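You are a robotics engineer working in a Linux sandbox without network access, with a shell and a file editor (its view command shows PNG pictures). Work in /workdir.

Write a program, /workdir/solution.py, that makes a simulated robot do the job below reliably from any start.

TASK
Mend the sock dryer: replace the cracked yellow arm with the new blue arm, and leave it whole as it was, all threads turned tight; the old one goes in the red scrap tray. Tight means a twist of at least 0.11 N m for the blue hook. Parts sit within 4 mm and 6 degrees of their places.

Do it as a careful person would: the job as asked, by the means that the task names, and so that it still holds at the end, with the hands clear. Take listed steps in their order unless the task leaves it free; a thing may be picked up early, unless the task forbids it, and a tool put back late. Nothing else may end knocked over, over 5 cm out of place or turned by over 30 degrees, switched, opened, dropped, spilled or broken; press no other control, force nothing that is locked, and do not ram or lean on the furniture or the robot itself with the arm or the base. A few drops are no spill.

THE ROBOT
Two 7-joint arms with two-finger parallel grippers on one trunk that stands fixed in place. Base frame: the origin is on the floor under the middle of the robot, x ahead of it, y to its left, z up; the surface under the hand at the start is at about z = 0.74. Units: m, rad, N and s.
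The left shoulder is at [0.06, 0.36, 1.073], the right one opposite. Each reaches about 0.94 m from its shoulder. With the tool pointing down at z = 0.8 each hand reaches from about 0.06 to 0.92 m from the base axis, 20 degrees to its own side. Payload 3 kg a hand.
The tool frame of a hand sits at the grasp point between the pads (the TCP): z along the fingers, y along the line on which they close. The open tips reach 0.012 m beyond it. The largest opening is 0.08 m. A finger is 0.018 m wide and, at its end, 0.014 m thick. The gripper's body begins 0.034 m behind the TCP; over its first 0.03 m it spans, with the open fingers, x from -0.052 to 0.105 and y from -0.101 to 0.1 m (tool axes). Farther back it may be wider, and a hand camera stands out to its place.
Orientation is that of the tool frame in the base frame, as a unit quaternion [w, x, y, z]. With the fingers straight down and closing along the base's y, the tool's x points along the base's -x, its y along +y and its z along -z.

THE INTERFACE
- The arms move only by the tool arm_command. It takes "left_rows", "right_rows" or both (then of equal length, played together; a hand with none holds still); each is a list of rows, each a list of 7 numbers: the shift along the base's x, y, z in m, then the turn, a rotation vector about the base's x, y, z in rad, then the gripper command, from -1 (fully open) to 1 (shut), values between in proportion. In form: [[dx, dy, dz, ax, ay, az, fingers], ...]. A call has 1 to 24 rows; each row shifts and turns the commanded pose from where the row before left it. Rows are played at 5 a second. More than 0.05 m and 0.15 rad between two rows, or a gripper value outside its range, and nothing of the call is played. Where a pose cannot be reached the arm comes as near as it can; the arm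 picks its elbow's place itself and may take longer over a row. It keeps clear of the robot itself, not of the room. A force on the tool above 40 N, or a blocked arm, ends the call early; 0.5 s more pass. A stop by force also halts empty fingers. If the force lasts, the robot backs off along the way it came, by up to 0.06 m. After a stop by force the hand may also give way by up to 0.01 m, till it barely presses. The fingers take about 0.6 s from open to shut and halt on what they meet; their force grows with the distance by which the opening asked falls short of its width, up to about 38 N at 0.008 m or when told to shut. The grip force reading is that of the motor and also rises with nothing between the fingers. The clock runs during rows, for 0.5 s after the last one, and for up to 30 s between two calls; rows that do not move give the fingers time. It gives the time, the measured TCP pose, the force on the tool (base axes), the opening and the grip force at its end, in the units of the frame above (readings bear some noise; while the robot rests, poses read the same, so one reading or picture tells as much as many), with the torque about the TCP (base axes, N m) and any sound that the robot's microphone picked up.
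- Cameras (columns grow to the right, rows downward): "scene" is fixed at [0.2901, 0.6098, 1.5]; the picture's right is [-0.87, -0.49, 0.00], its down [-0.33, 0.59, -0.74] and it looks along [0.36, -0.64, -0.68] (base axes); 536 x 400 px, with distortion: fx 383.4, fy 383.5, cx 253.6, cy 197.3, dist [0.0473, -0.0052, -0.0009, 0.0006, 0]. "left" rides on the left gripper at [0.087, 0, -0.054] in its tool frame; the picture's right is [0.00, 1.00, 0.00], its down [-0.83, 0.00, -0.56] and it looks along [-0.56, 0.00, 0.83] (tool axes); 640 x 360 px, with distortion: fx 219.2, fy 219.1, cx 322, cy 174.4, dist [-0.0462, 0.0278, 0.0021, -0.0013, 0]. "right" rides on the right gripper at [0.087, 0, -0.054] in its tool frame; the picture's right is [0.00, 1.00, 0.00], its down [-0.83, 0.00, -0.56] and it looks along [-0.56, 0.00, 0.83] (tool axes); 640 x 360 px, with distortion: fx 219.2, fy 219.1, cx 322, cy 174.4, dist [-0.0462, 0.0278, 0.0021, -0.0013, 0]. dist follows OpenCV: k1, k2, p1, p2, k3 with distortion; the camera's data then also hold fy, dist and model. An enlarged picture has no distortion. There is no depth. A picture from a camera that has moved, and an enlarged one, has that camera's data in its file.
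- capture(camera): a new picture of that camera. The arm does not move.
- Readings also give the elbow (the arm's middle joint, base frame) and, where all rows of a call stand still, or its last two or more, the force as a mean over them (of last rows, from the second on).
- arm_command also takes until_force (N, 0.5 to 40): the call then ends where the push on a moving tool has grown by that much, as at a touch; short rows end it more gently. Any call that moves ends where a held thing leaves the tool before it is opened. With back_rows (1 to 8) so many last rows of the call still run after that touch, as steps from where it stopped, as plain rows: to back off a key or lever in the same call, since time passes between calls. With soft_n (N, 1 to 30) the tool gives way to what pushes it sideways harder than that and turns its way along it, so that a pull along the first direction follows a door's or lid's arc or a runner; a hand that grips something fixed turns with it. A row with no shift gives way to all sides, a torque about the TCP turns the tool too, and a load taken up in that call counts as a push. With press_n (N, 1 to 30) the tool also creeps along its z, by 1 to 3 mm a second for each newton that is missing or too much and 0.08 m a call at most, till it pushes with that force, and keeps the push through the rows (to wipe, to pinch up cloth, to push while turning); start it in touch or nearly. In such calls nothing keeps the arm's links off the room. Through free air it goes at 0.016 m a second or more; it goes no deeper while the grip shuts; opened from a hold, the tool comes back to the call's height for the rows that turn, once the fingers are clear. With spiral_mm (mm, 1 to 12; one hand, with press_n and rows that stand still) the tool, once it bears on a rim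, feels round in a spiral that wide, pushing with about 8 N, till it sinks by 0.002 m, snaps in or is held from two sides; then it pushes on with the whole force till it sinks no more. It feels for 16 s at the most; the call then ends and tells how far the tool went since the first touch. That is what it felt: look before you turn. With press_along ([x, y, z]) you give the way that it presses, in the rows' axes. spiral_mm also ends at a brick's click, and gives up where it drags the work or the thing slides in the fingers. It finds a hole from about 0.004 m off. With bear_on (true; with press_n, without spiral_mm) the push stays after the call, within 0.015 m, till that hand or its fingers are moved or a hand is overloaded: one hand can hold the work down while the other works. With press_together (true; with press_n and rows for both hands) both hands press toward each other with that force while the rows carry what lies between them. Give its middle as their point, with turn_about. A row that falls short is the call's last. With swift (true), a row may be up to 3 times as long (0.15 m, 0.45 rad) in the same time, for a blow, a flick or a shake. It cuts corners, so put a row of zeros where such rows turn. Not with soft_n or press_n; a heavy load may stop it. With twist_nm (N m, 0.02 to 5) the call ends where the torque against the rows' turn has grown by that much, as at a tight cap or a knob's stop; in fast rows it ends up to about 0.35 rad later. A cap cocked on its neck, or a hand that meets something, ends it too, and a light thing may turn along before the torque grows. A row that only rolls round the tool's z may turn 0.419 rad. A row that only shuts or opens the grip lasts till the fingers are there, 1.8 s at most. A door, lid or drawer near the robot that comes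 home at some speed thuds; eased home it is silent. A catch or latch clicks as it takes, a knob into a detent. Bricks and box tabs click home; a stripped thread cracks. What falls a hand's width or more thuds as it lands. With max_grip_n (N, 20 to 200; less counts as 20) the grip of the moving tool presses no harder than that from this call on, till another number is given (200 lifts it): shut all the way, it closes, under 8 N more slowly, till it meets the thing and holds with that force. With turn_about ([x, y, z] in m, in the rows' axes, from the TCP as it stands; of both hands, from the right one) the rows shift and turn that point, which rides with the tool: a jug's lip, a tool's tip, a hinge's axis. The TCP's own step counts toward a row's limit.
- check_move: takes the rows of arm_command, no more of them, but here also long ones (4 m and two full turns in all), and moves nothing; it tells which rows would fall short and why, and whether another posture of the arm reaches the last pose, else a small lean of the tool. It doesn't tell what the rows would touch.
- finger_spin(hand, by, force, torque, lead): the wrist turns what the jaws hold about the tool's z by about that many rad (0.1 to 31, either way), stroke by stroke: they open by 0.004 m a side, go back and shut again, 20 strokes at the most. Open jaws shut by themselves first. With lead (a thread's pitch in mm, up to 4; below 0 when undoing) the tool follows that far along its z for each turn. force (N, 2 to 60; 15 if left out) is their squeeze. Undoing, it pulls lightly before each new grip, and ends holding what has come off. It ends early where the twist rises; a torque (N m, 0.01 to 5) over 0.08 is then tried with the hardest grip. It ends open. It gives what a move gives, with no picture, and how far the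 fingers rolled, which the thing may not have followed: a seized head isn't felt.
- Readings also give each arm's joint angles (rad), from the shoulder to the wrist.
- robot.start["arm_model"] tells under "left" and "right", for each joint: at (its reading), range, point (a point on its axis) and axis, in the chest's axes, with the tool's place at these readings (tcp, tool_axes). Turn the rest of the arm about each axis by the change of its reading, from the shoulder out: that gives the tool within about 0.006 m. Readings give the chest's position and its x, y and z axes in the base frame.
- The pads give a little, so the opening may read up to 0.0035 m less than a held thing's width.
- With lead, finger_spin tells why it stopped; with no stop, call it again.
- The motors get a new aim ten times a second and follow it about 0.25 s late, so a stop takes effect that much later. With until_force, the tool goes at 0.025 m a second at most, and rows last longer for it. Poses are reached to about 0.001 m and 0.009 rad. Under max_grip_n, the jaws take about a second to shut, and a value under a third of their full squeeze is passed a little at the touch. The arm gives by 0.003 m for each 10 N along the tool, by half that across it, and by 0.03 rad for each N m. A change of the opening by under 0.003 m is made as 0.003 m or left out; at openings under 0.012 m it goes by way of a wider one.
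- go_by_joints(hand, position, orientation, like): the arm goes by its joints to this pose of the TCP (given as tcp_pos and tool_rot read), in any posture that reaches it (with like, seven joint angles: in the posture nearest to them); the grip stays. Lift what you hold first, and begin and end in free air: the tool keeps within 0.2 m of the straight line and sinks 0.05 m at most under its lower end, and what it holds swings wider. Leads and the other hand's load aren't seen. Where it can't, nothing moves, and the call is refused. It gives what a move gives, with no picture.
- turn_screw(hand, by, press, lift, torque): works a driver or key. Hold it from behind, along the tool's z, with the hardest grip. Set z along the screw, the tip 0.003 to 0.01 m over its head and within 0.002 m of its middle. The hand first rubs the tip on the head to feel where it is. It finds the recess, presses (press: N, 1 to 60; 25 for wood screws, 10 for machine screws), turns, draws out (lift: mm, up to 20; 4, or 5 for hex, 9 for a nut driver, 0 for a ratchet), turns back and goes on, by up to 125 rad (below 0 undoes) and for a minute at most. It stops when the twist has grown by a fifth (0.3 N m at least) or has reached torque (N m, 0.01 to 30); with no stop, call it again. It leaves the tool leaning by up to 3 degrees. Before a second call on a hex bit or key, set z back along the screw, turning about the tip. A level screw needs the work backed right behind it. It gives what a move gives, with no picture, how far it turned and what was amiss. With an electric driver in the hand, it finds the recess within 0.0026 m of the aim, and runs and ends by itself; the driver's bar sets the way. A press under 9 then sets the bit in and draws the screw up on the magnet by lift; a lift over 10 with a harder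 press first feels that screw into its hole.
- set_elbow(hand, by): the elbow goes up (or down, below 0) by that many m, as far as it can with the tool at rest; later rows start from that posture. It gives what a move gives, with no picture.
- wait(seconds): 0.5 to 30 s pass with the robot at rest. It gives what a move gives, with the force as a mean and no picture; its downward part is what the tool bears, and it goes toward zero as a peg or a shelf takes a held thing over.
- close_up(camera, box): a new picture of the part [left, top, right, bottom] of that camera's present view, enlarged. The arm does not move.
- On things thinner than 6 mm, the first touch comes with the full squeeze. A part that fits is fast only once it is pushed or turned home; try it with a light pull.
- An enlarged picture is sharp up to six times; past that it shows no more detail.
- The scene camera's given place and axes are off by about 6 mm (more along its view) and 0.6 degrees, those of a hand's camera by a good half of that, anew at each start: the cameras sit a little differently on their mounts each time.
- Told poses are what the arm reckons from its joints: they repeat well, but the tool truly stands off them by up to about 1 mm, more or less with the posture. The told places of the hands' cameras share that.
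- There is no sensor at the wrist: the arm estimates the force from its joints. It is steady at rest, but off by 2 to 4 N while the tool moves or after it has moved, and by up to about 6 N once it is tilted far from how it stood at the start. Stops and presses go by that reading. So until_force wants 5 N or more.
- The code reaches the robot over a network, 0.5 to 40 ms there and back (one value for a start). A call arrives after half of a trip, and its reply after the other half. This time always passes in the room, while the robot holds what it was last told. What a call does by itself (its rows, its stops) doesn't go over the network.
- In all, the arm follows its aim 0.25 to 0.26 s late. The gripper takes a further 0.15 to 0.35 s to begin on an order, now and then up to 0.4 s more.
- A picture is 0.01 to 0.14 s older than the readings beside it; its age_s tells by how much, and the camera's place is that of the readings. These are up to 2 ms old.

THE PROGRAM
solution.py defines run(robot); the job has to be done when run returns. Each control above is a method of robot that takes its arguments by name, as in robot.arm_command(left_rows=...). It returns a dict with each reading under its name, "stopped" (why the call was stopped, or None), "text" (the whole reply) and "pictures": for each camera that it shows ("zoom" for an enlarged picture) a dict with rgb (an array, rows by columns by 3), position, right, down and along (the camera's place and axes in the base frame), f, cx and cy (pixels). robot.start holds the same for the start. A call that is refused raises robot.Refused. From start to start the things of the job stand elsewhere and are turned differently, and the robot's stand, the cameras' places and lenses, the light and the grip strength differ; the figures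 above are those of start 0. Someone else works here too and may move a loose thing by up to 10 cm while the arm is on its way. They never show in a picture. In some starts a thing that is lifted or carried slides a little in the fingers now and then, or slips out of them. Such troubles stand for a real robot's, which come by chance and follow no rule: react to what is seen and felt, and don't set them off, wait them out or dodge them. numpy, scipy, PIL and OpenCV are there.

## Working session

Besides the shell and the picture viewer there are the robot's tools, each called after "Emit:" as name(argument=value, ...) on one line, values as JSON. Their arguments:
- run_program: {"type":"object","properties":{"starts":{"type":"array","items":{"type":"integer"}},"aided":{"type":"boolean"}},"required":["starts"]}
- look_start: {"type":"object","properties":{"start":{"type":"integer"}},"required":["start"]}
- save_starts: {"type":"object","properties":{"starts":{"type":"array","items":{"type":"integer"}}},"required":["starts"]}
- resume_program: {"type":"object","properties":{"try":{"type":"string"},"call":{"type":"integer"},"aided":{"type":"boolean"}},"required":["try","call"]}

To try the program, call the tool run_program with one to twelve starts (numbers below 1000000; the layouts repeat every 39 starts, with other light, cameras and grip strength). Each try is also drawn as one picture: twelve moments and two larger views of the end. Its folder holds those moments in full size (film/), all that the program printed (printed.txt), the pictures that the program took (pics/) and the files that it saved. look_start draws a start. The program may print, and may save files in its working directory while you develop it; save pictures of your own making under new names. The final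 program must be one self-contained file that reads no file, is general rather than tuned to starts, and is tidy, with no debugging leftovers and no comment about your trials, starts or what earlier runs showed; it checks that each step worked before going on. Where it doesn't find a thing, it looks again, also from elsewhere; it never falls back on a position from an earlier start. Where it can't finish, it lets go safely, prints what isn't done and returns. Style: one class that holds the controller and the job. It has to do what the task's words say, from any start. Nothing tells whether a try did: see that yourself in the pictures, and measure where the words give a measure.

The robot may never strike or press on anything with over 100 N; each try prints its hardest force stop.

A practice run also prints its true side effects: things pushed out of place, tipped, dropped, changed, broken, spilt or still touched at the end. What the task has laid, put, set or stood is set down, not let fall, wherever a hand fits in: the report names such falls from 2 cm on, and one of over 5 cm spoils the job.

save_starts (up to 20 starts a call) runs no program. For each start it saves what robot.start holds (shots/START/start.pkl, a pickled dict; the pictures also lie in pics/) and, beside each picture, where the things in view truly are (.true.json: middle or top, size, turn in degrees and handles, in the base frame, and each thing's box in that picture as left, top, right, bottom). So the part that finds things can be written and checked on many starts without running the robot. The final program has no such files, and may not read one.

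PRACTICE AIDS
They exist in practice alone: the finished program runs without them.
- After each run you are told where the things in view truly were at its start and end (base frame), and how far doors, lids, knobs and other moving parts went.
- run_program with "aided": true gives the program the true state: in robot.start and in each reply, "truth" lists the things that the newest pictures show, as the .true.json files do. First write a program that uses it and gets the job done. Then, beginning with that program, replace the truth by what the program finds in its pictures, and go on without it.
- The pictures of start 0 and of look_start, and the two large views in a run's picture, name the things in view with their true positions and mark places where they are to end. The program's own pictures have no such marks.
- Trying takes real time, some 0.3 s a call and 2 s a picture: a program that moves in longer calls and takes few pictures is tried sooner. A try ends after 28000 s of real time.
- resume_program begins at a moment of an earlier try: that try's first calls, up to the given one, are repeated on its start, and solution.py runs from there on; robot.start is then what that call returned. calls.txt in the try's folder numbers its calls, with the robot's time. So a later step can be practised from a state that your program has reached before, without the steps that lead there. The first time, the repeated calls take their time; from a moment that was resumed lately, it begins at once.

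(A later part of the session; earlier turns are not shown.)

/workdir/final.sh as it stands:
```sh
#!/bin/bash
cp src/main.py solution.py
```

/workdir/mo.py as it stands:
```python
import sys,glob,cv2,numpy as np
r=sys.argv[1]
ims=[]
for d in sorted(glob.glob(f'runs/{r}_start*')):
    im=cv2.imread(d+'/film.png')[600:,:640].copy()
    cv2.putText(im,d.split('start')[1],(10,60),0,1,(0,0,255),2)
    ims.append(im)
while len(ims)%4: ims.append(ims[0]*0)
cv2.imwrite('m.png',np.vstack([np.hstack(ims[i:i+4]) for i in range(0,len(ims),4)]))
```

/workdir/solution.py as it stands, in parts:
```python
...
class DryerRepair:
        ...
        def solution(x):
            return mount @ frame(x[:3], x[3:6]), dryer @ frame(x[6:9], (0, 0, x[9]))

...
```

```bash
cd /workdir && ./final.sh; for d in runs/103_*; do echo $d; grep -E "SPIN|STOP|! " $d/log.txt | sed 's/  */ /g' | cut -c1-170; done
```

```text
runs/103_start202
 424.8 #295 STOP stopped in row 8 (right hand): the force on the tool changed by as much as was asked; the 
 427.0 #296 STOP stopped in row 1 (right hand): the force on the tool changed by as much as was asked; the 
 428.0 #296 SPIN after let_down [(' lid', -89.0, [0.68, 0.049, 0.83], 0), ('hook', -70.0, [0.68, 0.05, 0.887], 0)] undone 27.0
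 433.2 #298 SPIN after turn_hook [(' lid', -89.0, [0.68, 0.049, 0.83], 0), ('hook', 168.0, [0.68, 0.05, 0.886], 0)] undone 23.3
 443.4 #305 SPIN after regrip [(' lid', -89.0, [0.68, 0.049, 0.83], 0), ('hook', 167.0, [0.68, 0.05, 0.886], 0)] undone 23.3
 448.5 #306 SPIN after turn_hook [(' lid', -89.0, [0.68, 0.049, 0.83], 0), ('hook', -12.0, [0.68, 0.05, 0.886], 0)] undone 20.2
 457.3 #311 SPIN after regrip [(' lid', -89.0, [0.68, 0.049, 0.83], 0), ('hook', -12.0, [0.68, 0.05, 0.886], 0)] undone 20.2
 462.4 #312 SPIN after turn_hook [(' lid', -89.0, [0.68, 0.049, 0.83], 0), ('hook', 168.0, [0.68, 0.05, 0.885], 0)] undone 17.0
 470.8 #317 SPIN after regrip [(' lid', -89.0, [0.68, 0.049, 0.83], 0), ('hook', 168.0, [0.68, 0.05, 0.885], 0)] undone 17.0
 475.9 #318 SPIN after turn_hook [(' lid', -89.0, [0.68, 0.049, 0.83], 0), ('hook', -12.0, [0.68, 0.05, 0.884], 0)] undone 13.9
 484.7 #323 SPIN after regrip [(' lid', -89.0, [0.68, 0.049, 0.83], 0), ('hook', -11.0, [0.68, 0.05, 0.884], 0)] undone 13.9
 490.2 #324 SPIN after turn_hook [(' lid', -89.0, [0.68, 0.049, 0.83], 0), ('hook', 168.0, [0.68, 0.05, 0.884], 0)] undone 10.7
 498.8 #329 SPIN after regrip [(' lid', -89.0, [0.68, 0.049, 0.83], 0), ('hook', 168.0, [0.68, 0.05, 0.884], 0)] undone 10.7
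 506.3 #330 SPIN after turn_hook [(' lid', -89.0, [0.68, 0.049, 0.83], 0), ('hook', -12.0, [0.68, 0.05, 0.883], 0)] undone 7.6
 515.5 #335 SPIN after regrip [(' lid', -89.0, [0.68, 0.049, 0.83], 0), ('hook', -12.0, [0.68, 0.05, 0.883], 0)] undone 7.6
 521.0 #336 SPIN after turn_hook [(' lid', -89.0, [0.68, 0.049, 0.83], 0), ('hook', 168.0, [0.68, 0.05, 0.882], 0)] undone 4.5
 529.5 #341 SPIN after regrip [(' lid', -89.0, [0.68, 0.049, 0.83], 0), ('hook', 168.0, [0.68, 0.05, 0.882], 0)] undone 4.5
 531.1 #342 SPIN after turn_hook [(' lid', -89.0, [0.68, 0.049, 0.83], 0), ('hook', 128.0, [0.68, 0.05, 0.882], 0)] undone 3.8
 531.1 #343 STOP stopped in row 15 (right hand): the torque grew by the amount asked; the commanded pose is
 535.7 #343 SPIN after turn_hook [(' lid', -89.0, [0.68, 0.049, 0.83], 0), ('hook', 76.0, [0.68, 0.05, 0.882], 0)] undone 2.9
 537.3 #345 SPIN after turn_hook [(' lid', -89.0, [0.68, 0.049, 0.83], 0), ('hook', 73.0, [0.68, 0.05, 0.882], 0)] undone 2.8
 539.0 #347 SPIN after turn_hook [(' lid', -89.0, [0.68, 0.049, 0.83], 0), ('hook', 72.0, [0.68, 0.05, 0.882], 0)] undone 2.8
 540.6 #349 SPIN after turn_hook [(' lid', -89.0, [0.68, 0.049, 0.83], 0), ('hook', 69.0, [0.68, 0.05, 0.882], 0)] undone 2.8
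 542.2 #351 SPIN after turn_hook [(' lid', -89.0, [0.68, 0.049, 0.83], 0), ('hook', 68.0, [0.68, 0.05, 0.882], 0)] undone 2.7
 543.9 #353 SPIN after turn_hook [(' lid', -89.0, [0.68, 0.049, 0.83], 0), ('hook', 66.0, [0.68, 0.05, 0.882], 0)] undone 2.7
 545.5 #355 SPIN after turn_hook [(' lid', -89.0, [0.68, 0.049, 0.83], 0), ('hook', 63.0, [0.68, 0.05, 0.882], 0)] undone 2.7
 547.1 #357 SPIN after turn_hook [(' lid', -89.0, [0.68, 0.049, 0.83], 0), ('hook', 62.0, [0.68, 0.05, 0.882], 0)] undone 2.6
 547.9 #358 SPIN after tighten [(' lid', -89.0, [0.68, 0.049, 0.83], 0), ('hook', 62.0, [0.68, 0.05, 0.882], 0)] undone 2.6
 552.2 #359 SPIN after turn_hook [(' lid', -89.0, [0.68, 0.049, 0.83], 0), ('hook', -12.0, [0.68, 0.05, 0.882], 0)] undone 1.4
 560.6 #364 SPIN after regrip [(' lid', -89.0, [0.68, 0.049, 0.83], 0), ('hook', -12.0, [0.68, 0.05, 0.882], 0)] undone 1.4
 560.6 #365 STOP stopped in row 20 (right hand): the torque grew by the amount asked; the commanded pose is
 565.4 #365 SPIN after turn_hook [(' lid', -89.0, [0.68, 0.049, 0.83], 0), ('hook', -84.0, [0.68, 0.05, 0.882], 0)] undone 0.1
 567.0 #367 SPIN after turn_hook [(' lid', -89.0, [0.68, 0.049, 0.83], 0), ('hook', -84.0, [0.68, 0.05, 0.882], 0)] undone 0.1
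 568.6 #369 SPIN after turn_hook [(' lid', -89.0, [0.68, 0.049, 0.83], 0), ('hook', -84.0, [0.68, 0.05, 0.882], 0)] undone 0.1
 570.2 #371 SPIN after turn_hook [(' lid', -89.0, [0.68, 0.049, 0.83], 0), ('hook', -84.0, [0.68, 0.05, 0.882], 0)] undone 0.0
 571.9 #373 SPIN after turn_hook [(' lid', -89.0, [0.68, 0.049, 0.83], 0), ('hook', -84.0, [0.68, 0.05, 0.882], 0)] undone 0.0
 573.5 #375 SPIN after turn_hook [(' lid', -89.0, [0.68, 0.049, 0.83], 0), ('hook', -86.0, [0.68, 0.05, 0.882], 0)] undone -0.0
 575.1 #377 SPIN after turn_hook [(' lid', -89.0, [0.68, 0.049, 0.83], 0), ('hook', -86.0, [0.68, 0.05, 0.882], 0)] undone -0.1
 576.8 #379 SPIN after turn_hook [(' lid', -89.0, [0.68, 0.049, 0.83], 0), ('hook', -87.0, [0.68, 0.05, 0.882], 0)] undone -0.1
 578.4 #381 SPIN after turn_hook [(' lid', -89.0, [0.68, 0.049, 0.83], 0), ('hook', -87.0, [0.68, 0.05, 0.882], 0)] undone -0.1
 588.9 #392 SPIN after tighten [(' lid', -89.0, [0.68, 0.049, 0.83], 0), ('hook', -87.0, [0.68, 0.05, 0.882], 0)] undone -0.1
```

```bash
cd /workdir && ./final.sh; cmp solution.py runs/101_start223/solution.py && echo same
```

```text
same
```

Emit:
run_program(starts=[224,225,226,227,228,229,230,231,232,233,234,235])

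```text
start 224: the program ran to its end; ended at 596 s after 386 calls; force stops 0; side effects: none; picture: runs/104_start224/film.png
truly, at the start (base frame, m): blue arm middle [0.68, -0.145, 0.785], turned -90.0 degrees; blue arm middle [0.762, -0.097, 0.785], turned -30.0 degrees; blue arm middle [0.762, -0.003, 0.785], turned 30.0 degrees; blue arm middle [0.68, 0.044, 0.785], turned 90.0 degrees; blue arm middle [0.673, -0.38, 0.797], turned 0.0 degrees; blue arm middle [0.598, -0.097, 0.785], turned -150.0 degrees; hub lid middle [0.68, -0.05, 0.83], turned -90.0 degrees; blue hook middle [0.68, -0.05, 0.882], turned -90.0 degrees; cracked yellow arm middle [0.598, -0.003, 0.785], turned 150.0 degrees; scrap tray top [0.68, 0.29, 0.744], turned -90.0 degrees; red scrap tray middle [0.68, 0.29, 0.755], turned -90.0 degrees
truly, at the end (base frame, m): blue arm middle [0.68, -0.145, 0.785], turned -90.0 degrees; blue arm middle [0.762, -0.097, 0.785], turned -30.0 degrees; blue arm middle [0.762, -0.003, 0.785], turned 30.0 degrees; blue arm middle [0.68, 0.044, 0.785], turned 90.0 degrees; blue arm middle [0.598, -0.003, 0.785], turned 150.0 degrees; blue arm middle [0.598, -0.098, 0.785], turned -150.0 degrees; hub lid middle [0.681, -0.051, 0.83], turned -90.0 degrees; blue hook middle [0.68, -0.05, 0.882], turned -93.0 degrees; cracked yellow arm middle [0.674, 0.256, 0.749], turned 177.0 degrees; scrap tray top [0.68, 0.29, 0.744], turned -90.0 degrees
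The hook bore a twist of 0.52 N m.
The arm is replaced and the old one is in the tray. The hook is tight, 3.1 degrees askew.
The dryer is mended.

start 225: the program ran to its end; ended at 589 s after 374 calls; force stops 0; side effects: none; picture: runs/104_start225/film.png
truly, at the start (base frame, m): blue arm middle [0.68, -0.145, 0.785], turned -90.0 degrees; blue arm middle [0.762, -0.097, 0.785], turned -30.0 degrees; blue arm middle [0.762, -0.003, 0.785], turned 30.0 degrees; blue arm middle [0.68, 0.044, 0.785], turned 90.0 degrees; blue arm middle [0.673, -0.38, 0.797], turned 0.0 degrees; blue arm middle [0.598, -0.097, 0.785], turned -150.0 degrees; hub lid middle [0.68, -0.05, 0.83], turned -90.0 degrees; blue hook middle [0.68, -0.05, 0.882], turned -90.0 degrees; cracked yellow arm middle [0.598, -0.003, 0.785], turned 150.0 degrees; scrap tray top [0.68, 0.29, 0.744], turned -90.0 degrees
truly, at the end (base frame, m): blue arm middle [0.68, -0.145, 0.785], turned -90.0 degrees; blue arm middle [0.762, -0.097, 0.785], turned -30.0 degrees; blue arm middle [0.762, -0.003, 0.785], turned 30.0 degrees; blue arm middle [0.68, 0.044, 0.785], turned 90.0 degrees; blue arm middle [0.598, -0.003, 0.785], turned 150.0 degrees; blue arm middle [0.598, -0.097, 0.785], turned -150.0 degrees; hub lid middle [0.68, -0.05, 0.83], turned -95.0 degrees; blue hook middle [0.68, -0.05, 0.882], turned -87.0 degrees; cracked yellow arm middle [0.677, 0.263, 0.749], turned 177.0 degrees; scrap tray top [0.68, 0.289, 0.744], turned -90.0 degrees
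The hook bore a twist of 0.41 N m.
The arm is replaced and the old one is in the tray. The hook is tight, 3.3 degrees askew.
The dryer is mended.

start 226: the program ran to its end; ended at 580 s after 372 calls; force stops 0; side effects: none; picture: runs/104_start226/film.png
truly, at the start (base frame, m): blue arm middle [0.68, -0.045, 0.785], turned -90.0 degrees; blue arm middle [0.762, 0.003, 0.785], turned -30.0 degrees; blue arm middle [0.762, 0.097, 0.785], turned 30.0 degrees; blue arm middle [0.68, 0.144, 0.785], turned 90.0 degrees; blue arm middle [0.673, -0.28, 0.797], turned 0.0 degrees; blue arm middle [0.598, 0.003, 0.785], turned -150.0 degrees; hub lid middle [0.68, 0.05, 0.83], turned -90.0 degrees; blue hook middle [0.68, 0.05, 0.882], turned -90.0 degrees; cracked yellow arm middle [0.598, 0.097, 0.785], turned 150.0 degrees; scrap tray top [0.68, 0.39, 0.744], turned -90.0 degrees; red scrap tray middle [0.68, 0.39, 0.755], turned -90.0 degrees
truly, at the end (base frame, m): blue arm middle [0.68, -0.045, 0.785], turned -90.0 degrees; blue arm middle [0.762, 0.003, 0.785], turned -30.0 degrees; blue arm middle [0.762, 0.097, 0.785], turned 30.0 degrees; blue arm middle [0.68, 0.144, 0.785], turned 90.0 degrees; blue arm middle [0.598, 0.097, 0.785], turned 150.0 degrees; blue arm middle [0.598, 0.003, 0.785], turned -150.0 degrees; hub lid middle [0.68, 0.049, 0.83], turned -90.0 degrees; blue hook middle [0.68, 0.05, 0.882], turned -91.0 degrees; cracked yellow arm middle [0.669, 0.357, 0.749], turned 175.0 degrees; scrap tray top [0.68, 0.39, 0.744], turned -90.0 degrees
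The hook bore a twist of 0.49 N m.
The arm is replaced and the old one is in the tray. The hook is tight, 1.4 degrees askew.
The dryer is mended.

start 227: the program ran to its end; ended at 693 s after 437 calls; force stops 0; side effects: none; picture: runs/104_start227/film.png
truly, at the start (base frame, m): blue arm middle [0.68, -0.145, 0.785], turned -90.0 degrees; blue arm middle [0.762, -0.097, 0.785], turned -30.0 degrees; blue arm middle [0.762, -0.003, 0.785], turned 30.0 degrees; blue arm middle [0.68, 0.044, 0.785], turned 90.0 degrees; blue arm middle [0.673, -0.38, 0.797], turned 0.0 degrees; blue arm middle [0.598, -0.097, 0.785], turned -150.0 degrees; hub lid middle [0.68, -0.05, 0.83], turned -90.0 degrees; blue hook middle [0.68, -0.05, 0.882], turned -90.0 degrees; cracked yellow arm middle [0.598, -0.003, 0.785], turned 150.0 degrees; scrap tray top [0.68, 0.29, 0.744], turned -90.0 degrees; red scrap tray middle [0.68, 0.29, 0.755], turned -90.0 degrees
truly, at the end (base frame, m): blue arm middle [0.68, -0.145, 0.785], turned -90.0 degrees; blue arm middle [0.762, -0.097, 0.785], turned -30.0 degrees; blue arm middle [0.762, -0.003, 0.785], turned 30.0 degrees; blue arm middle [0.68, 0.044, 0.785], turned 90.0 degrees; blue arm middle [0.598, -0.003, 0.785], turned 150.0 degrees; blue arm middle [0.598, -0.097, 0.785], turned -150.0 degrees; hub lid middle [0.68, -0.051, 0.83], turned -91.0 degrees; blue hook middle [0.68, -0.05, 0.882], turned -91.0 degrees; cracked yellow arm middle [0.672, 0.256, 0.749], turned 179.0 degrees; scrap tray top [0.68, 0.29, 0.744], turned -90.0 degrees
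Trouble: the hook slipped out of the right hand.
The hook bore a twist of 0.36 N m.
The arm is replaced and the old one is in the tray. The hook is tight, 0.7 degrees askew.
The dryer is mended.

start 228: the program ran to its end; ended at 615 s after 390 calls; force stops 0; side effects: none; picture: runs/104_start228/film.png
truly, at the start (base frame, m): blue arm middle [0.68, -0.095, 0.785], turned -90.0 degrees; blue arm middle [0.762, -0.047, 0.785], turned -30.0 degrees; blue arm middle [0.762, 0.047, 0.785], turned 30.0 degrees; blue arm middle [0.68, 0.094, 0.785], turned 90.0 degrees; blue arm middle [0.673, -0.33, 0.797], turned 0.0 degrees; blue arm middle [0.598, -0.047, 0.785], turned -150.0 degrees; hub lid middle [0.68, 0.0, 0.83], turned -90.0 degrees; blue hook middle [0.68, 0.0, 0.882], turned -90.0 degrees; cracked yellow arm middle [0.598, 0.047, 0.785], turned 150.0 degrees; scrap tray top [0.68, 0.34, 0.744], turned -90.0 degrees; red scrap tray middle [0.68, 0.34, 0.755], turned -90.0 degrees
truly, at the end (base frame, m): blue arm middle [0.68, -0.095, 0.785], turned -90.0 degrees; blue arm middle [0.762, -0.047, 0.785], turned -30.0 degrees; blue arm middle [0.762, 0.047, 0.785], turned 30.0 degrees; blue arm middle [0.68, 0.094, 0.785], turned 90.0 degrees; blue arm middle [0.598, 0.047, 0.785], turned 150.0 degrees; blue arm middle [0.598, -0.047, 0.785], turned -150.0 degrees; hub lid middle [0.681, -0.001, 0.83], turned -91.0 degrees; blue hook middle [0.68, 0.0, 0.882], turned -92.0 degrees; cracked yellow arm middle [0.673, 0.312, 0.749], turned 179.0 degrees; scrap tray top [0.68, 0.34, 0.744], turned -90.0 degrees
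The hook bore a twist of 0.49 N m.
The arm is replaced and the old one is in the tray. The hook is tight, 1.5 degrees askew.
The dryer is mended.

start 229: the program ran to its end; ended at 421 s after 273 calls; force stops 0; side effects: none; picture: runs/104_start229/film.png
truly, at the start (base frame, m): blue arm middle [0.78, -0.195, 0.785], turned -90.0 degrees; blue arm middle [0.862, -0.147, 0.785], turned -30.0 degrees; blue arm middle [0.862, -0.053, 0.785], turned 30.0 degrees; blue arm middle [0.78, -0.006, 0.785], turned 90.0 degrees; blue arm middle [0.773, -0.43, 0.797], turned 0.0 degrees; blue arm middle [0.698, -0.147, 0.785], turned -150.0 degrees; hub lid middle [0.78, -0.1, 0.83], turned -90.0 degrees; blue hook middle [0.78, -0.1, 0.882], turned -90.0 degrees; cracked yellow arm middle [0.698, -0.053, 0.785], turned 150.0 degrees; scrap tray top [0.78, 0.24, 0.744], turned -90.0 degrees; red scrap tray middle [0.78, 0.24, 0.755], turned -90.0 degrees
truly, at the end (base frame, m): blue arm middle [0.78, -0.195, 0.784], turned -90.0 degrees; blue arm middle [0.862, -0.147, 0.784], turned -30.0 degrees; blue arm middle [0.862, -0.053, 0.784], turned 30.0 degrees; blue arm middle [0.78, -0.006, 0.784], turned 90.0 degrees; blue arm middle [0.698, -0.053, 0.785], turned 150.0 degrees; blue arm middle [0.698, -0.147, 0.784], turned -150.0 degrees; hub lid middle [0.781, -0.1, 0.83], turned -83.0 degrees; blue hook middle [0.855, -0.184, 0.75], turned 43.0 degrees; cracked yellow arm middle [0.773, 0.204, 0.749], turned 179.0 degrees; scrap tray top [0.78, 0.24, 0.744], turned -90.0 degrees
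Trouble: the hook slipped out of the right hand.
Trouble: the lid slipped out of the right hand.
Trouble: the lid is not where it was.
Giving up: neither hand can get at the hook. Not done: screw the hook tight.

start 230: the program ran to its end; ended at 965 s after 616 calls; force stops 0; side effects: none; picture: runs/104_start230/film.png
truly, at the start (base frame, m): blue arm middle [0.78, -0.045, 0.785], turned -90.0 degrees; blue arm middle [0.862, 0.003, 0.785], turned -30.0 degrees; blue arm middle [0.862, 0.097, 0.785], turned 30.0 degrees; blue arm middle [0.78, 0.144, 0.785], turned 90.0 degrees; blue arm middle [0.773, -0.28, 0.797], turned 0.0 degrees; blue arm middle [0.698, 0.003, 0.785], turned -150.0 degrees; hub lid middle [0.78, 0.05, 0.83], turned -90.0 degrees; blue hook middle [0.78, 0.05, 0.882], turned -90.0 degrees; cracked yellow arm middle [0.698, 0.097, 0.785], turned 150.0 degrees; scrap tray top [0.78, 0.39, 0.744], turned -90.0 degrees; red scrap tray middle [0.78, 0.39, 0.755], turned -90.0 degrees
truly, at the end (base frame, m): blue arm middle [0.78, -0.045, 0.785], turned -90.0 degrees; blue arm middle [0.862, 0.003, 0.785], turned -30.0 degrees; blue arm middle [0.862, 0.097, 0.785], turned 30.0 degrees; blue arm middle [0.78, 0.144, 0.785], turned 90.0 degrees; blue arm middle [0.698, 0.097, 0.785], turned 150.0 degrees; blue arm middle [0.698, 0.003, 0.785], turned -150.0 degrees; hub lid middle [0.781, 0.05, 0.83], turned -90.0 degrees; blue hook middle [0.78, 0.05, 0.882], turned -86.0 degrees; cracked yellow arm middle [0.772, 0.355, 0.749], turned 178.0 degrees; scrap tray top [0.78, 0.39, 0.744], turned -90.0 degrees
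Trouble: the hook slipped out of the left hand.
Trouble: the hook slipped out of the left hand.
The hook bore a twist of 0.45 N m.
The arm is replaced and the old one is in the tray. The hook is tight, 3.7 degrees askew.
The dryer is mended.

start 231: the program ran to its end; ended at 568 s after 348 calls; force stops 0; side effects: none; picture: runs/104_start231/film.png
truly, at the start (base frame, m): blue arm middle [0.68, -0.195, 0.785], turned -90.0 degrees; blue arm middle [0.762, -0.147, 0.785], turned -30.0 degrees; blue arm middle [0.762, -0.053, 0.785], turned 30.0 degrees; blue arm middle [0.68, -0.005, 0.785], turned 90.0 degrees; blue arm middle [0.673, -0.43, 0.797], turned 0.0 degrees; blue arm middle [0.598, -0.147, 0.785], turned -150.0 degrees; hub lid middle [0.68, -0.1, 0.83], turned -90.0 degrees; blue hook middle [0.68, -0.1, 0.882], turned -90.0 degrees; cracked yellow arm middle [0.598, -0.053, 0.785], turned 150.0 degrees; scrap tray top [0.68, 0.24, 0.744], turned -90.0 degrees; red scrap tray middle [0.68, 0.24, 0.755], turned -90.0 degrees
truly, at the end (base frame, m): blue arm middle [0.68, -0.195, 0.785], turned -90.0 degrees; blue arm middle [0.762, -0.147, 0.785], turned -30.0 degrees; blue arm middle [0.762, -0.053, 0.785], turned 30.0 degrees; blue arm middle [0.68, -0.005, 0.785], turned 90.0 degrees; blue arm middle [0.598, -0.052, 0.785], turned 150.0 degrees; blue arm middle [0.598, -0.147, 0.785], turned -150.0 degrees; hub lid middle [0.68, -0.1, 0.83], turned -88.0 degrees; blue hook middle [0.68, -0.1, 0.882], turned -89.0 degrees; cracked yellow arm middle [0.678, 0.211, 0.749], turned 174.0 degrees; scrap tray top [0.68, 0.24, 0.744], turned -90.0 degrees
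The hook bore a twist of 0.21 N m.
The arm is replaced and the old one is in the tray. The hook is tight, 1.2 degrees askew.
The dryer is mended.

start 232: the program ran to its end; ended at 593 s after 380 calls; force stops 0; side effects: none; picture: runs/104_start232/film.png
truly, at the start (base frame, m): blue arm middle [0.68, -0.145, 0.785], turned -90.0 degrees; blue arm middle [0.762, -0.097, 0.785], turned -30.0 degrees; blue arm middle [0.762, -0.003, 0.785], turned 30.0 degrees; blue arm middle [0.68, 0.044, 0.785], turned 90.0 degrees; blue arm middle [0.673, -0.38, 0.797], turned 0.0 degrees; blue arm middle [0.598, -0.097, 0.785], turned -150.0 degrees; hub lid middle [0.68, -0.05, 0.83], turned -90.0 degrees; blue hook middle [0.68, -0.05, 0.882], turned -90.0 degrees; cracked yellow arm middle [0.598, -0.003, 0.785], turned 150.0 degrees; scrap tray top [0.68, 0.29, 0.744], turned -90.0 degrees
truly, at the end (base frame, m): blue arm middle [0.68, -0.145, 0.785], turned -90.0 degrees; blue arm middle [0.762, -0.097, 0.785], turned -30.0 degrees; blue arm middle [0.762, -0.003, 0.785], turned 30.0 degrees; blue arm middle [0.68, 0.044, 0.785], turned 90.0 degrees; blue arm middle [0.598, -0.003, 0.785], turned 150.0 degrees; blue arm middle [0.598, -0.097, 0.785], turned -150.0 degrees; hub lid middle [0.681, -0.05, 0.83], turned -86.0 degrees; blue hook middle [0.68, -0.05, 0.882], turned -89.0 degrees; cracked yellow arm middle [0.673, 0.26, 0.749], turned 178.0 degrees; scrap tray top [0.68, 0.29, 0.744], turned -90.0 degrees
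The hook bore a twist of 0.35 N m.
The arm is replaced and the old one is in the tray. The hook is tight, 0.9 degrees askew.
The dryer is mended.

start 233: the program ran to its end; ended at 600 s after 381 calls; force stops 0; side effects: none; picture: runs/104_start233/film.png
truly, at the start (base frame, m): blue arm middle [0.68, -0.245, 0.785], turned -90.0 degrees; blue arm middle [0.762, -0.197, 0.785], turned -30.0 degrees; blue arm middle [0.762, -0.103, 0.785], turned 30.0 degrees; blue arm middle [0.68, -0.055, 0.785], turned 90.0 degrees; blue arm middle [0.673, -0.48, 0.797], turned 0.0 degrees; blue arm middle [0.598, -0.197, 0.785], turned -150.0 degrees; hub lid middle [0.68, -0.15, 0.83], turned -90.0 degrees; blue hook middle [0.68, -0.15, 0.882], turned -90.0 degrees; cracked yellow arm middle [0.598, -0.103, 0.785], turned 150.0 degrees; scrap tray top [0.68, 0.19, 0.744], turned -90.0 degrees
truly, at the end (base frame, m): blue arm middle [0.68, -0.245, 0.785], turned -90.0 degrees; blue arm middle [0.762, -0.197, 0.785], turned -30.0 degrees; blue arm middle [0.762, -0.103, 0.785], turned 30.0 degrees; blue arm middle [0.68, -0.055, 0.785], turned 90.0 degrees; blue arm middle [0.598, -0.103, 0.785], turned 150.0 degrees; blue arm middle [0.598, -0.197, 0.785], turned -150.0 degrees; hub lid middle [0.68, -0.151, 0.83], turned -91.0 degrees; blue hook middle [0.68, -0.15, 0.882], turned -91.0 degrees; cracked yellow arm middle [0.678, 0.16, 0.749], turned 174.0 degrees; scrap tray top [0.68, 0.19, 0.744], turned -90.0 degrees
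The hook bore a twist of 0.59 N m.
The arm is replaced and the old one is in the tray. The hook is tight, 1.5 degrees askew.
The dryer is mended.

start 234: the program ran to its end; ended at 627 s after 420 calls; force stops 0; side effects: none; picture: runs/104_start234/film.png
truly, at the start (base frame, m): blue arm middle [0.68, -0.145, 0.785], turned -90.0 degrees; blue arm middle [0.762, -0.097, 0.785], turned -30.0 degrees; blue arm middle [0.762, -0.003, 0.785], turned 30.0 degrees; blue arm middle [0.68, 0.045, 0.785], turned 90.0 degrees; blue arm middle [0.673, -0.38, 0.797], turned 0.0 degrees; blue arm middle [0.598, -0.097, 0.785], turned -150.0 degrees; hub lid middle [0.68, -0.05, 0.83], turned -90.0 degrees; blue hook middle [0.68, -0.05, 0.882], turned -90.0 degrees; cracked yellow arm middle [0.598, -0.003, 0.785], turned 150.0 degrees; scrap tray top [0.68, 0.29, 0.744], turned -90.0 degrees; red scrap tray middle [0.68, 0.29, 0.755], turned -90.0 degrees
truly, at the end (base frame, m): blue arm middle [0.68, -0.145, 0.785], turned -90.0 degrees; blue arm middle [0.762, -0.097, 0.785], turned -30.0 degrees; blue arm middle [0.762, -0.003, 0.785], turned 30.0 degrees; blue arm middle [0.68, 0.045, 0.785], turned 90.0 degrees; blue arm middle [0.598, -0.003, 0.785], turned 150.0 degrees; blue arm middle [0.598, -0.097, 0.785], turned -150.0 degrees; hub lid middle [0.681, -0.05, 0.83], turned -91.0 degrees; blue hook middle [0.68, -0.05, 0.882], turned -92.0 degrees; cracked yellow arm middle [0.674, 0.255, 0.749], turned 178.0 degrees; scrap tray top [0.68, 0.29, 0.744], turned -90.0 degrees
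The hook bore a twist of 0.30 N m.
The arm is replaced and the old one is in the tray. The hook is tight, 1.3 degrees askew.
The dryer is mended.

start 235: the program ran to its end; ended at 651 s after 415 calls; force stops 0; side effects: none; picture: runs/104_start235/film.png
truly, at the start (base frame, m): blue arm middle [0.68, -0.145, 0.785], turned -90.0 degrees; blue arm middle [0.762, -0.097, 0.785], turned -30.0 degrees; blue arm middle [0.762, -0.003, 0.785], turned 30.0 degrees; blue arm middle [0.68, 0.045, 0.785], turned 90.0 degrees; blue arm middle [0.673, -0.38, 0.797], turned 0.0 degrees; blue arm middle [0.598, -0.097, 0.785], turned -150.0 degrees; hub lid middle [0.68, -0.05, 0.83], turned -90.0 degrees; blue hook middle [0.68, -0.05, 0.882], turned -90.0 degrees; cracked yellow arm middle [0.598, -0.003, 0.785], turned 150.0 degrees; scrap tray top [0.68, 0.29, 0.744], turned -90.0 degrees
truly, at the end (base frame, m): blue arm middle [0.68, -0.145, 0.785], turned -90.0 degrees; blue arm middle [0.762, -0.097, 0.785], turned -30.0 degrees; blue arm middle [0.762, -0.003, 0.785], turned 30.0 degrees; blue arm middle [0.68, 0.045, 0.785], turned 90.0 degrees; blue arm middle [0.598, -0.002, 0.785], turned 150.0 degrees; blue arm middle [0.598, -0.097, 0.785], turned -150.0 degrees; hub lid middle [0.681, -0.051, 0.83], turned -86.0 degrees; blue hook middle [0.68, -0.05, 0.882], turned -91.0 degrees; cracked yellow arm middle [0.671, 0.263, 0.749], turned 177.0 degrees; scrap tray top [0.68, 0.29, 0.744], turned -90.0 degrees
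Trouble: the lid slipped out of the left hand.
The hook bore a twist of 0.54 N m.
The arm is replaced and the old one is in the tray. The hook is tight, 0.9 degrees askew.
The dryer is mended.
```

```bash
cd /workdir
./py mo.py 104; cmp solution.py runs/104_start229/solution.py && echo same; grep -nE "open\(|pickle|imread|imwrite|truth|^class |^def |^import|^from" solution.py; grep -niE "trial|start [0-9]|earlier run|debug" solution.py
```

```text
same
8:import cv2
9:import numpy as np
10:from numpy.linalg import inv, norm
11:from scipy import ndimage
12:from scipy.spatial import ConvexHull, cKDTree
13:from scipy.spatial.transform import Rotation
16:def frame(shift=(0, 0, 0), turn=(0, 0, 0)):
25:def apply(pose, points):
29:def rotvec(pose):
33:def heading(pose):
39:def tilt(pose):
43:def wrap(angle, period=2 * np.pi):
47:def raised(pose, by):
51:def withdrawn(tool, by):
55:def middle_of(pieces):
60:def lattice(*spans, step=0.01):
66:def filling(pieces):
74:def box(xs, ys, zs, bevel=0.0):
84:def lathe(profile, sides=36):
90:def wire(path, radius):
100:class DryerRepair:
1954:def run(robot):
423:        trials = hue[::97]
424:        alike = norm(hue[None, ::7] - trials[:, None], axis=2) < 0.05
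425:        usual = trials[alike.sum(1).argmax()]
919:        for trial in np.argsort(gaps)[:50]:
920:            pose = frame(origins[trial], turns[trial])
```

View /workdir/m.png

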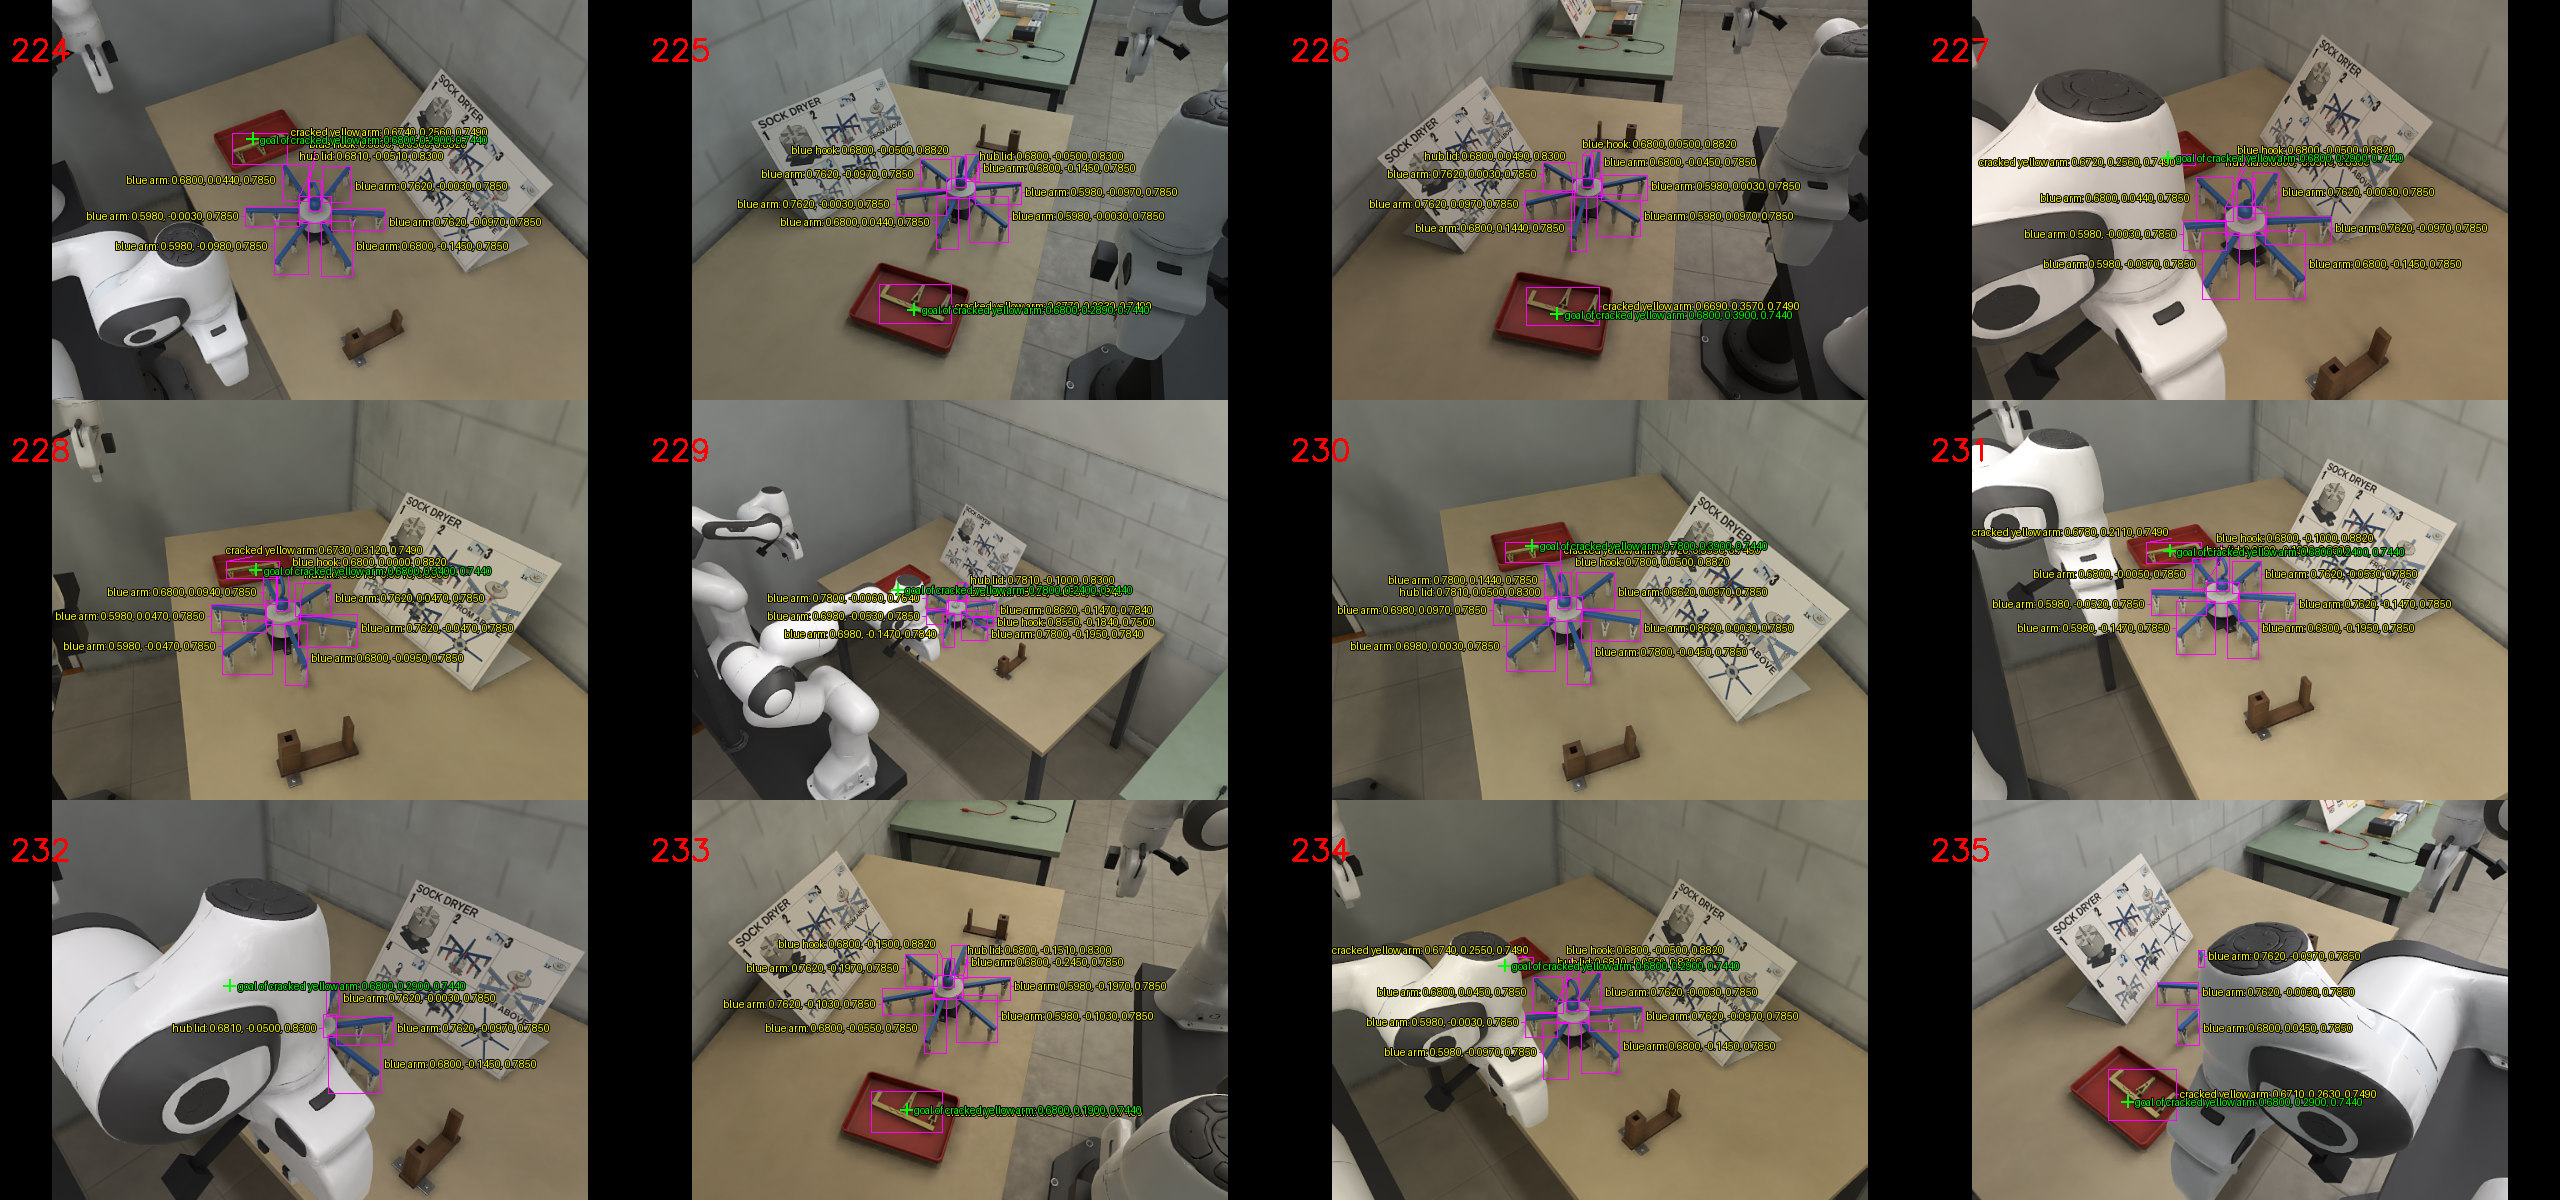

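View /workdir/runs/104_start229/film.png

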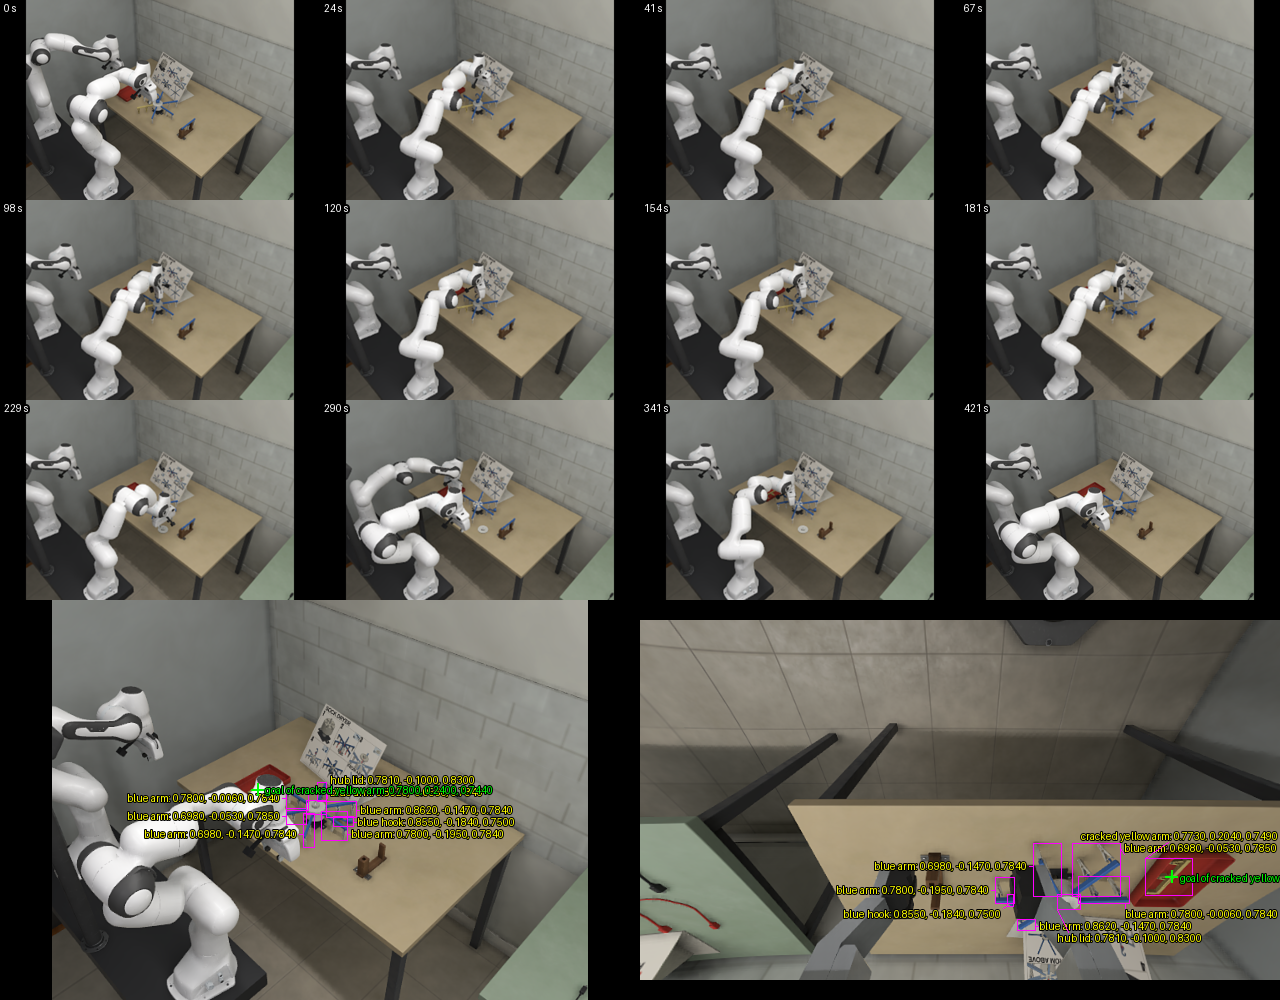

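```bash
cd /workdir && F=$(ls runs/{100,101,104}_start*/printed.txt); echo tries $(echo "$F" | wc -l) mended $(grep -l "is mended" $F | wc -l) slips $(grep -l slipped $F | wc -l); grep -h Trouble $F | sort | uniq -c; grep -c "bore a twist" $F | grep -v ":1"; cat runs/100_start203/printed.txt; for f in $F; do grep -o "twist of [0-9.-]*" $f | tail -1; done | sort | sed -n '1p;$p'; for d in runs/{100,101,104}_start*; do cmp -s solution.py $d/solution.py || echo differs $d; done
```

```text
tries 36 mended 35 slips 10
      1 Trouble: the fingers missed the lid.
      1 Trouble: the hook did not go into its seat.
      2 Trouble: the hook does not come free.
      1 Trouble: the hook is not where it was.
      4 Trouble: the hook slipped out of the left hand.
      5 Trouble: the hook slipped out of the right hand.
      2 Trouble: the lid did not go into its seat.
      3 Trouble: the lid is not where it was.
      2 Trouble: the lid slipped out of the left hand.
      2 Trouble: the lid slipped out of the right hand.
      1 Trouble: the old arm slipped out of the left hand.
runs/100_start203/printed.txt:2
runs/104_start229/printed.txt:0
The hook bore a twist of 0.25 N m.
The hook bore a twist of 0.34 N m.
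The arm is replaced and the old one is in the tray. The hook is tight, 1.7 degrees askew.
The dryer is mended.
twist of 0.21
twist of 0.59
```

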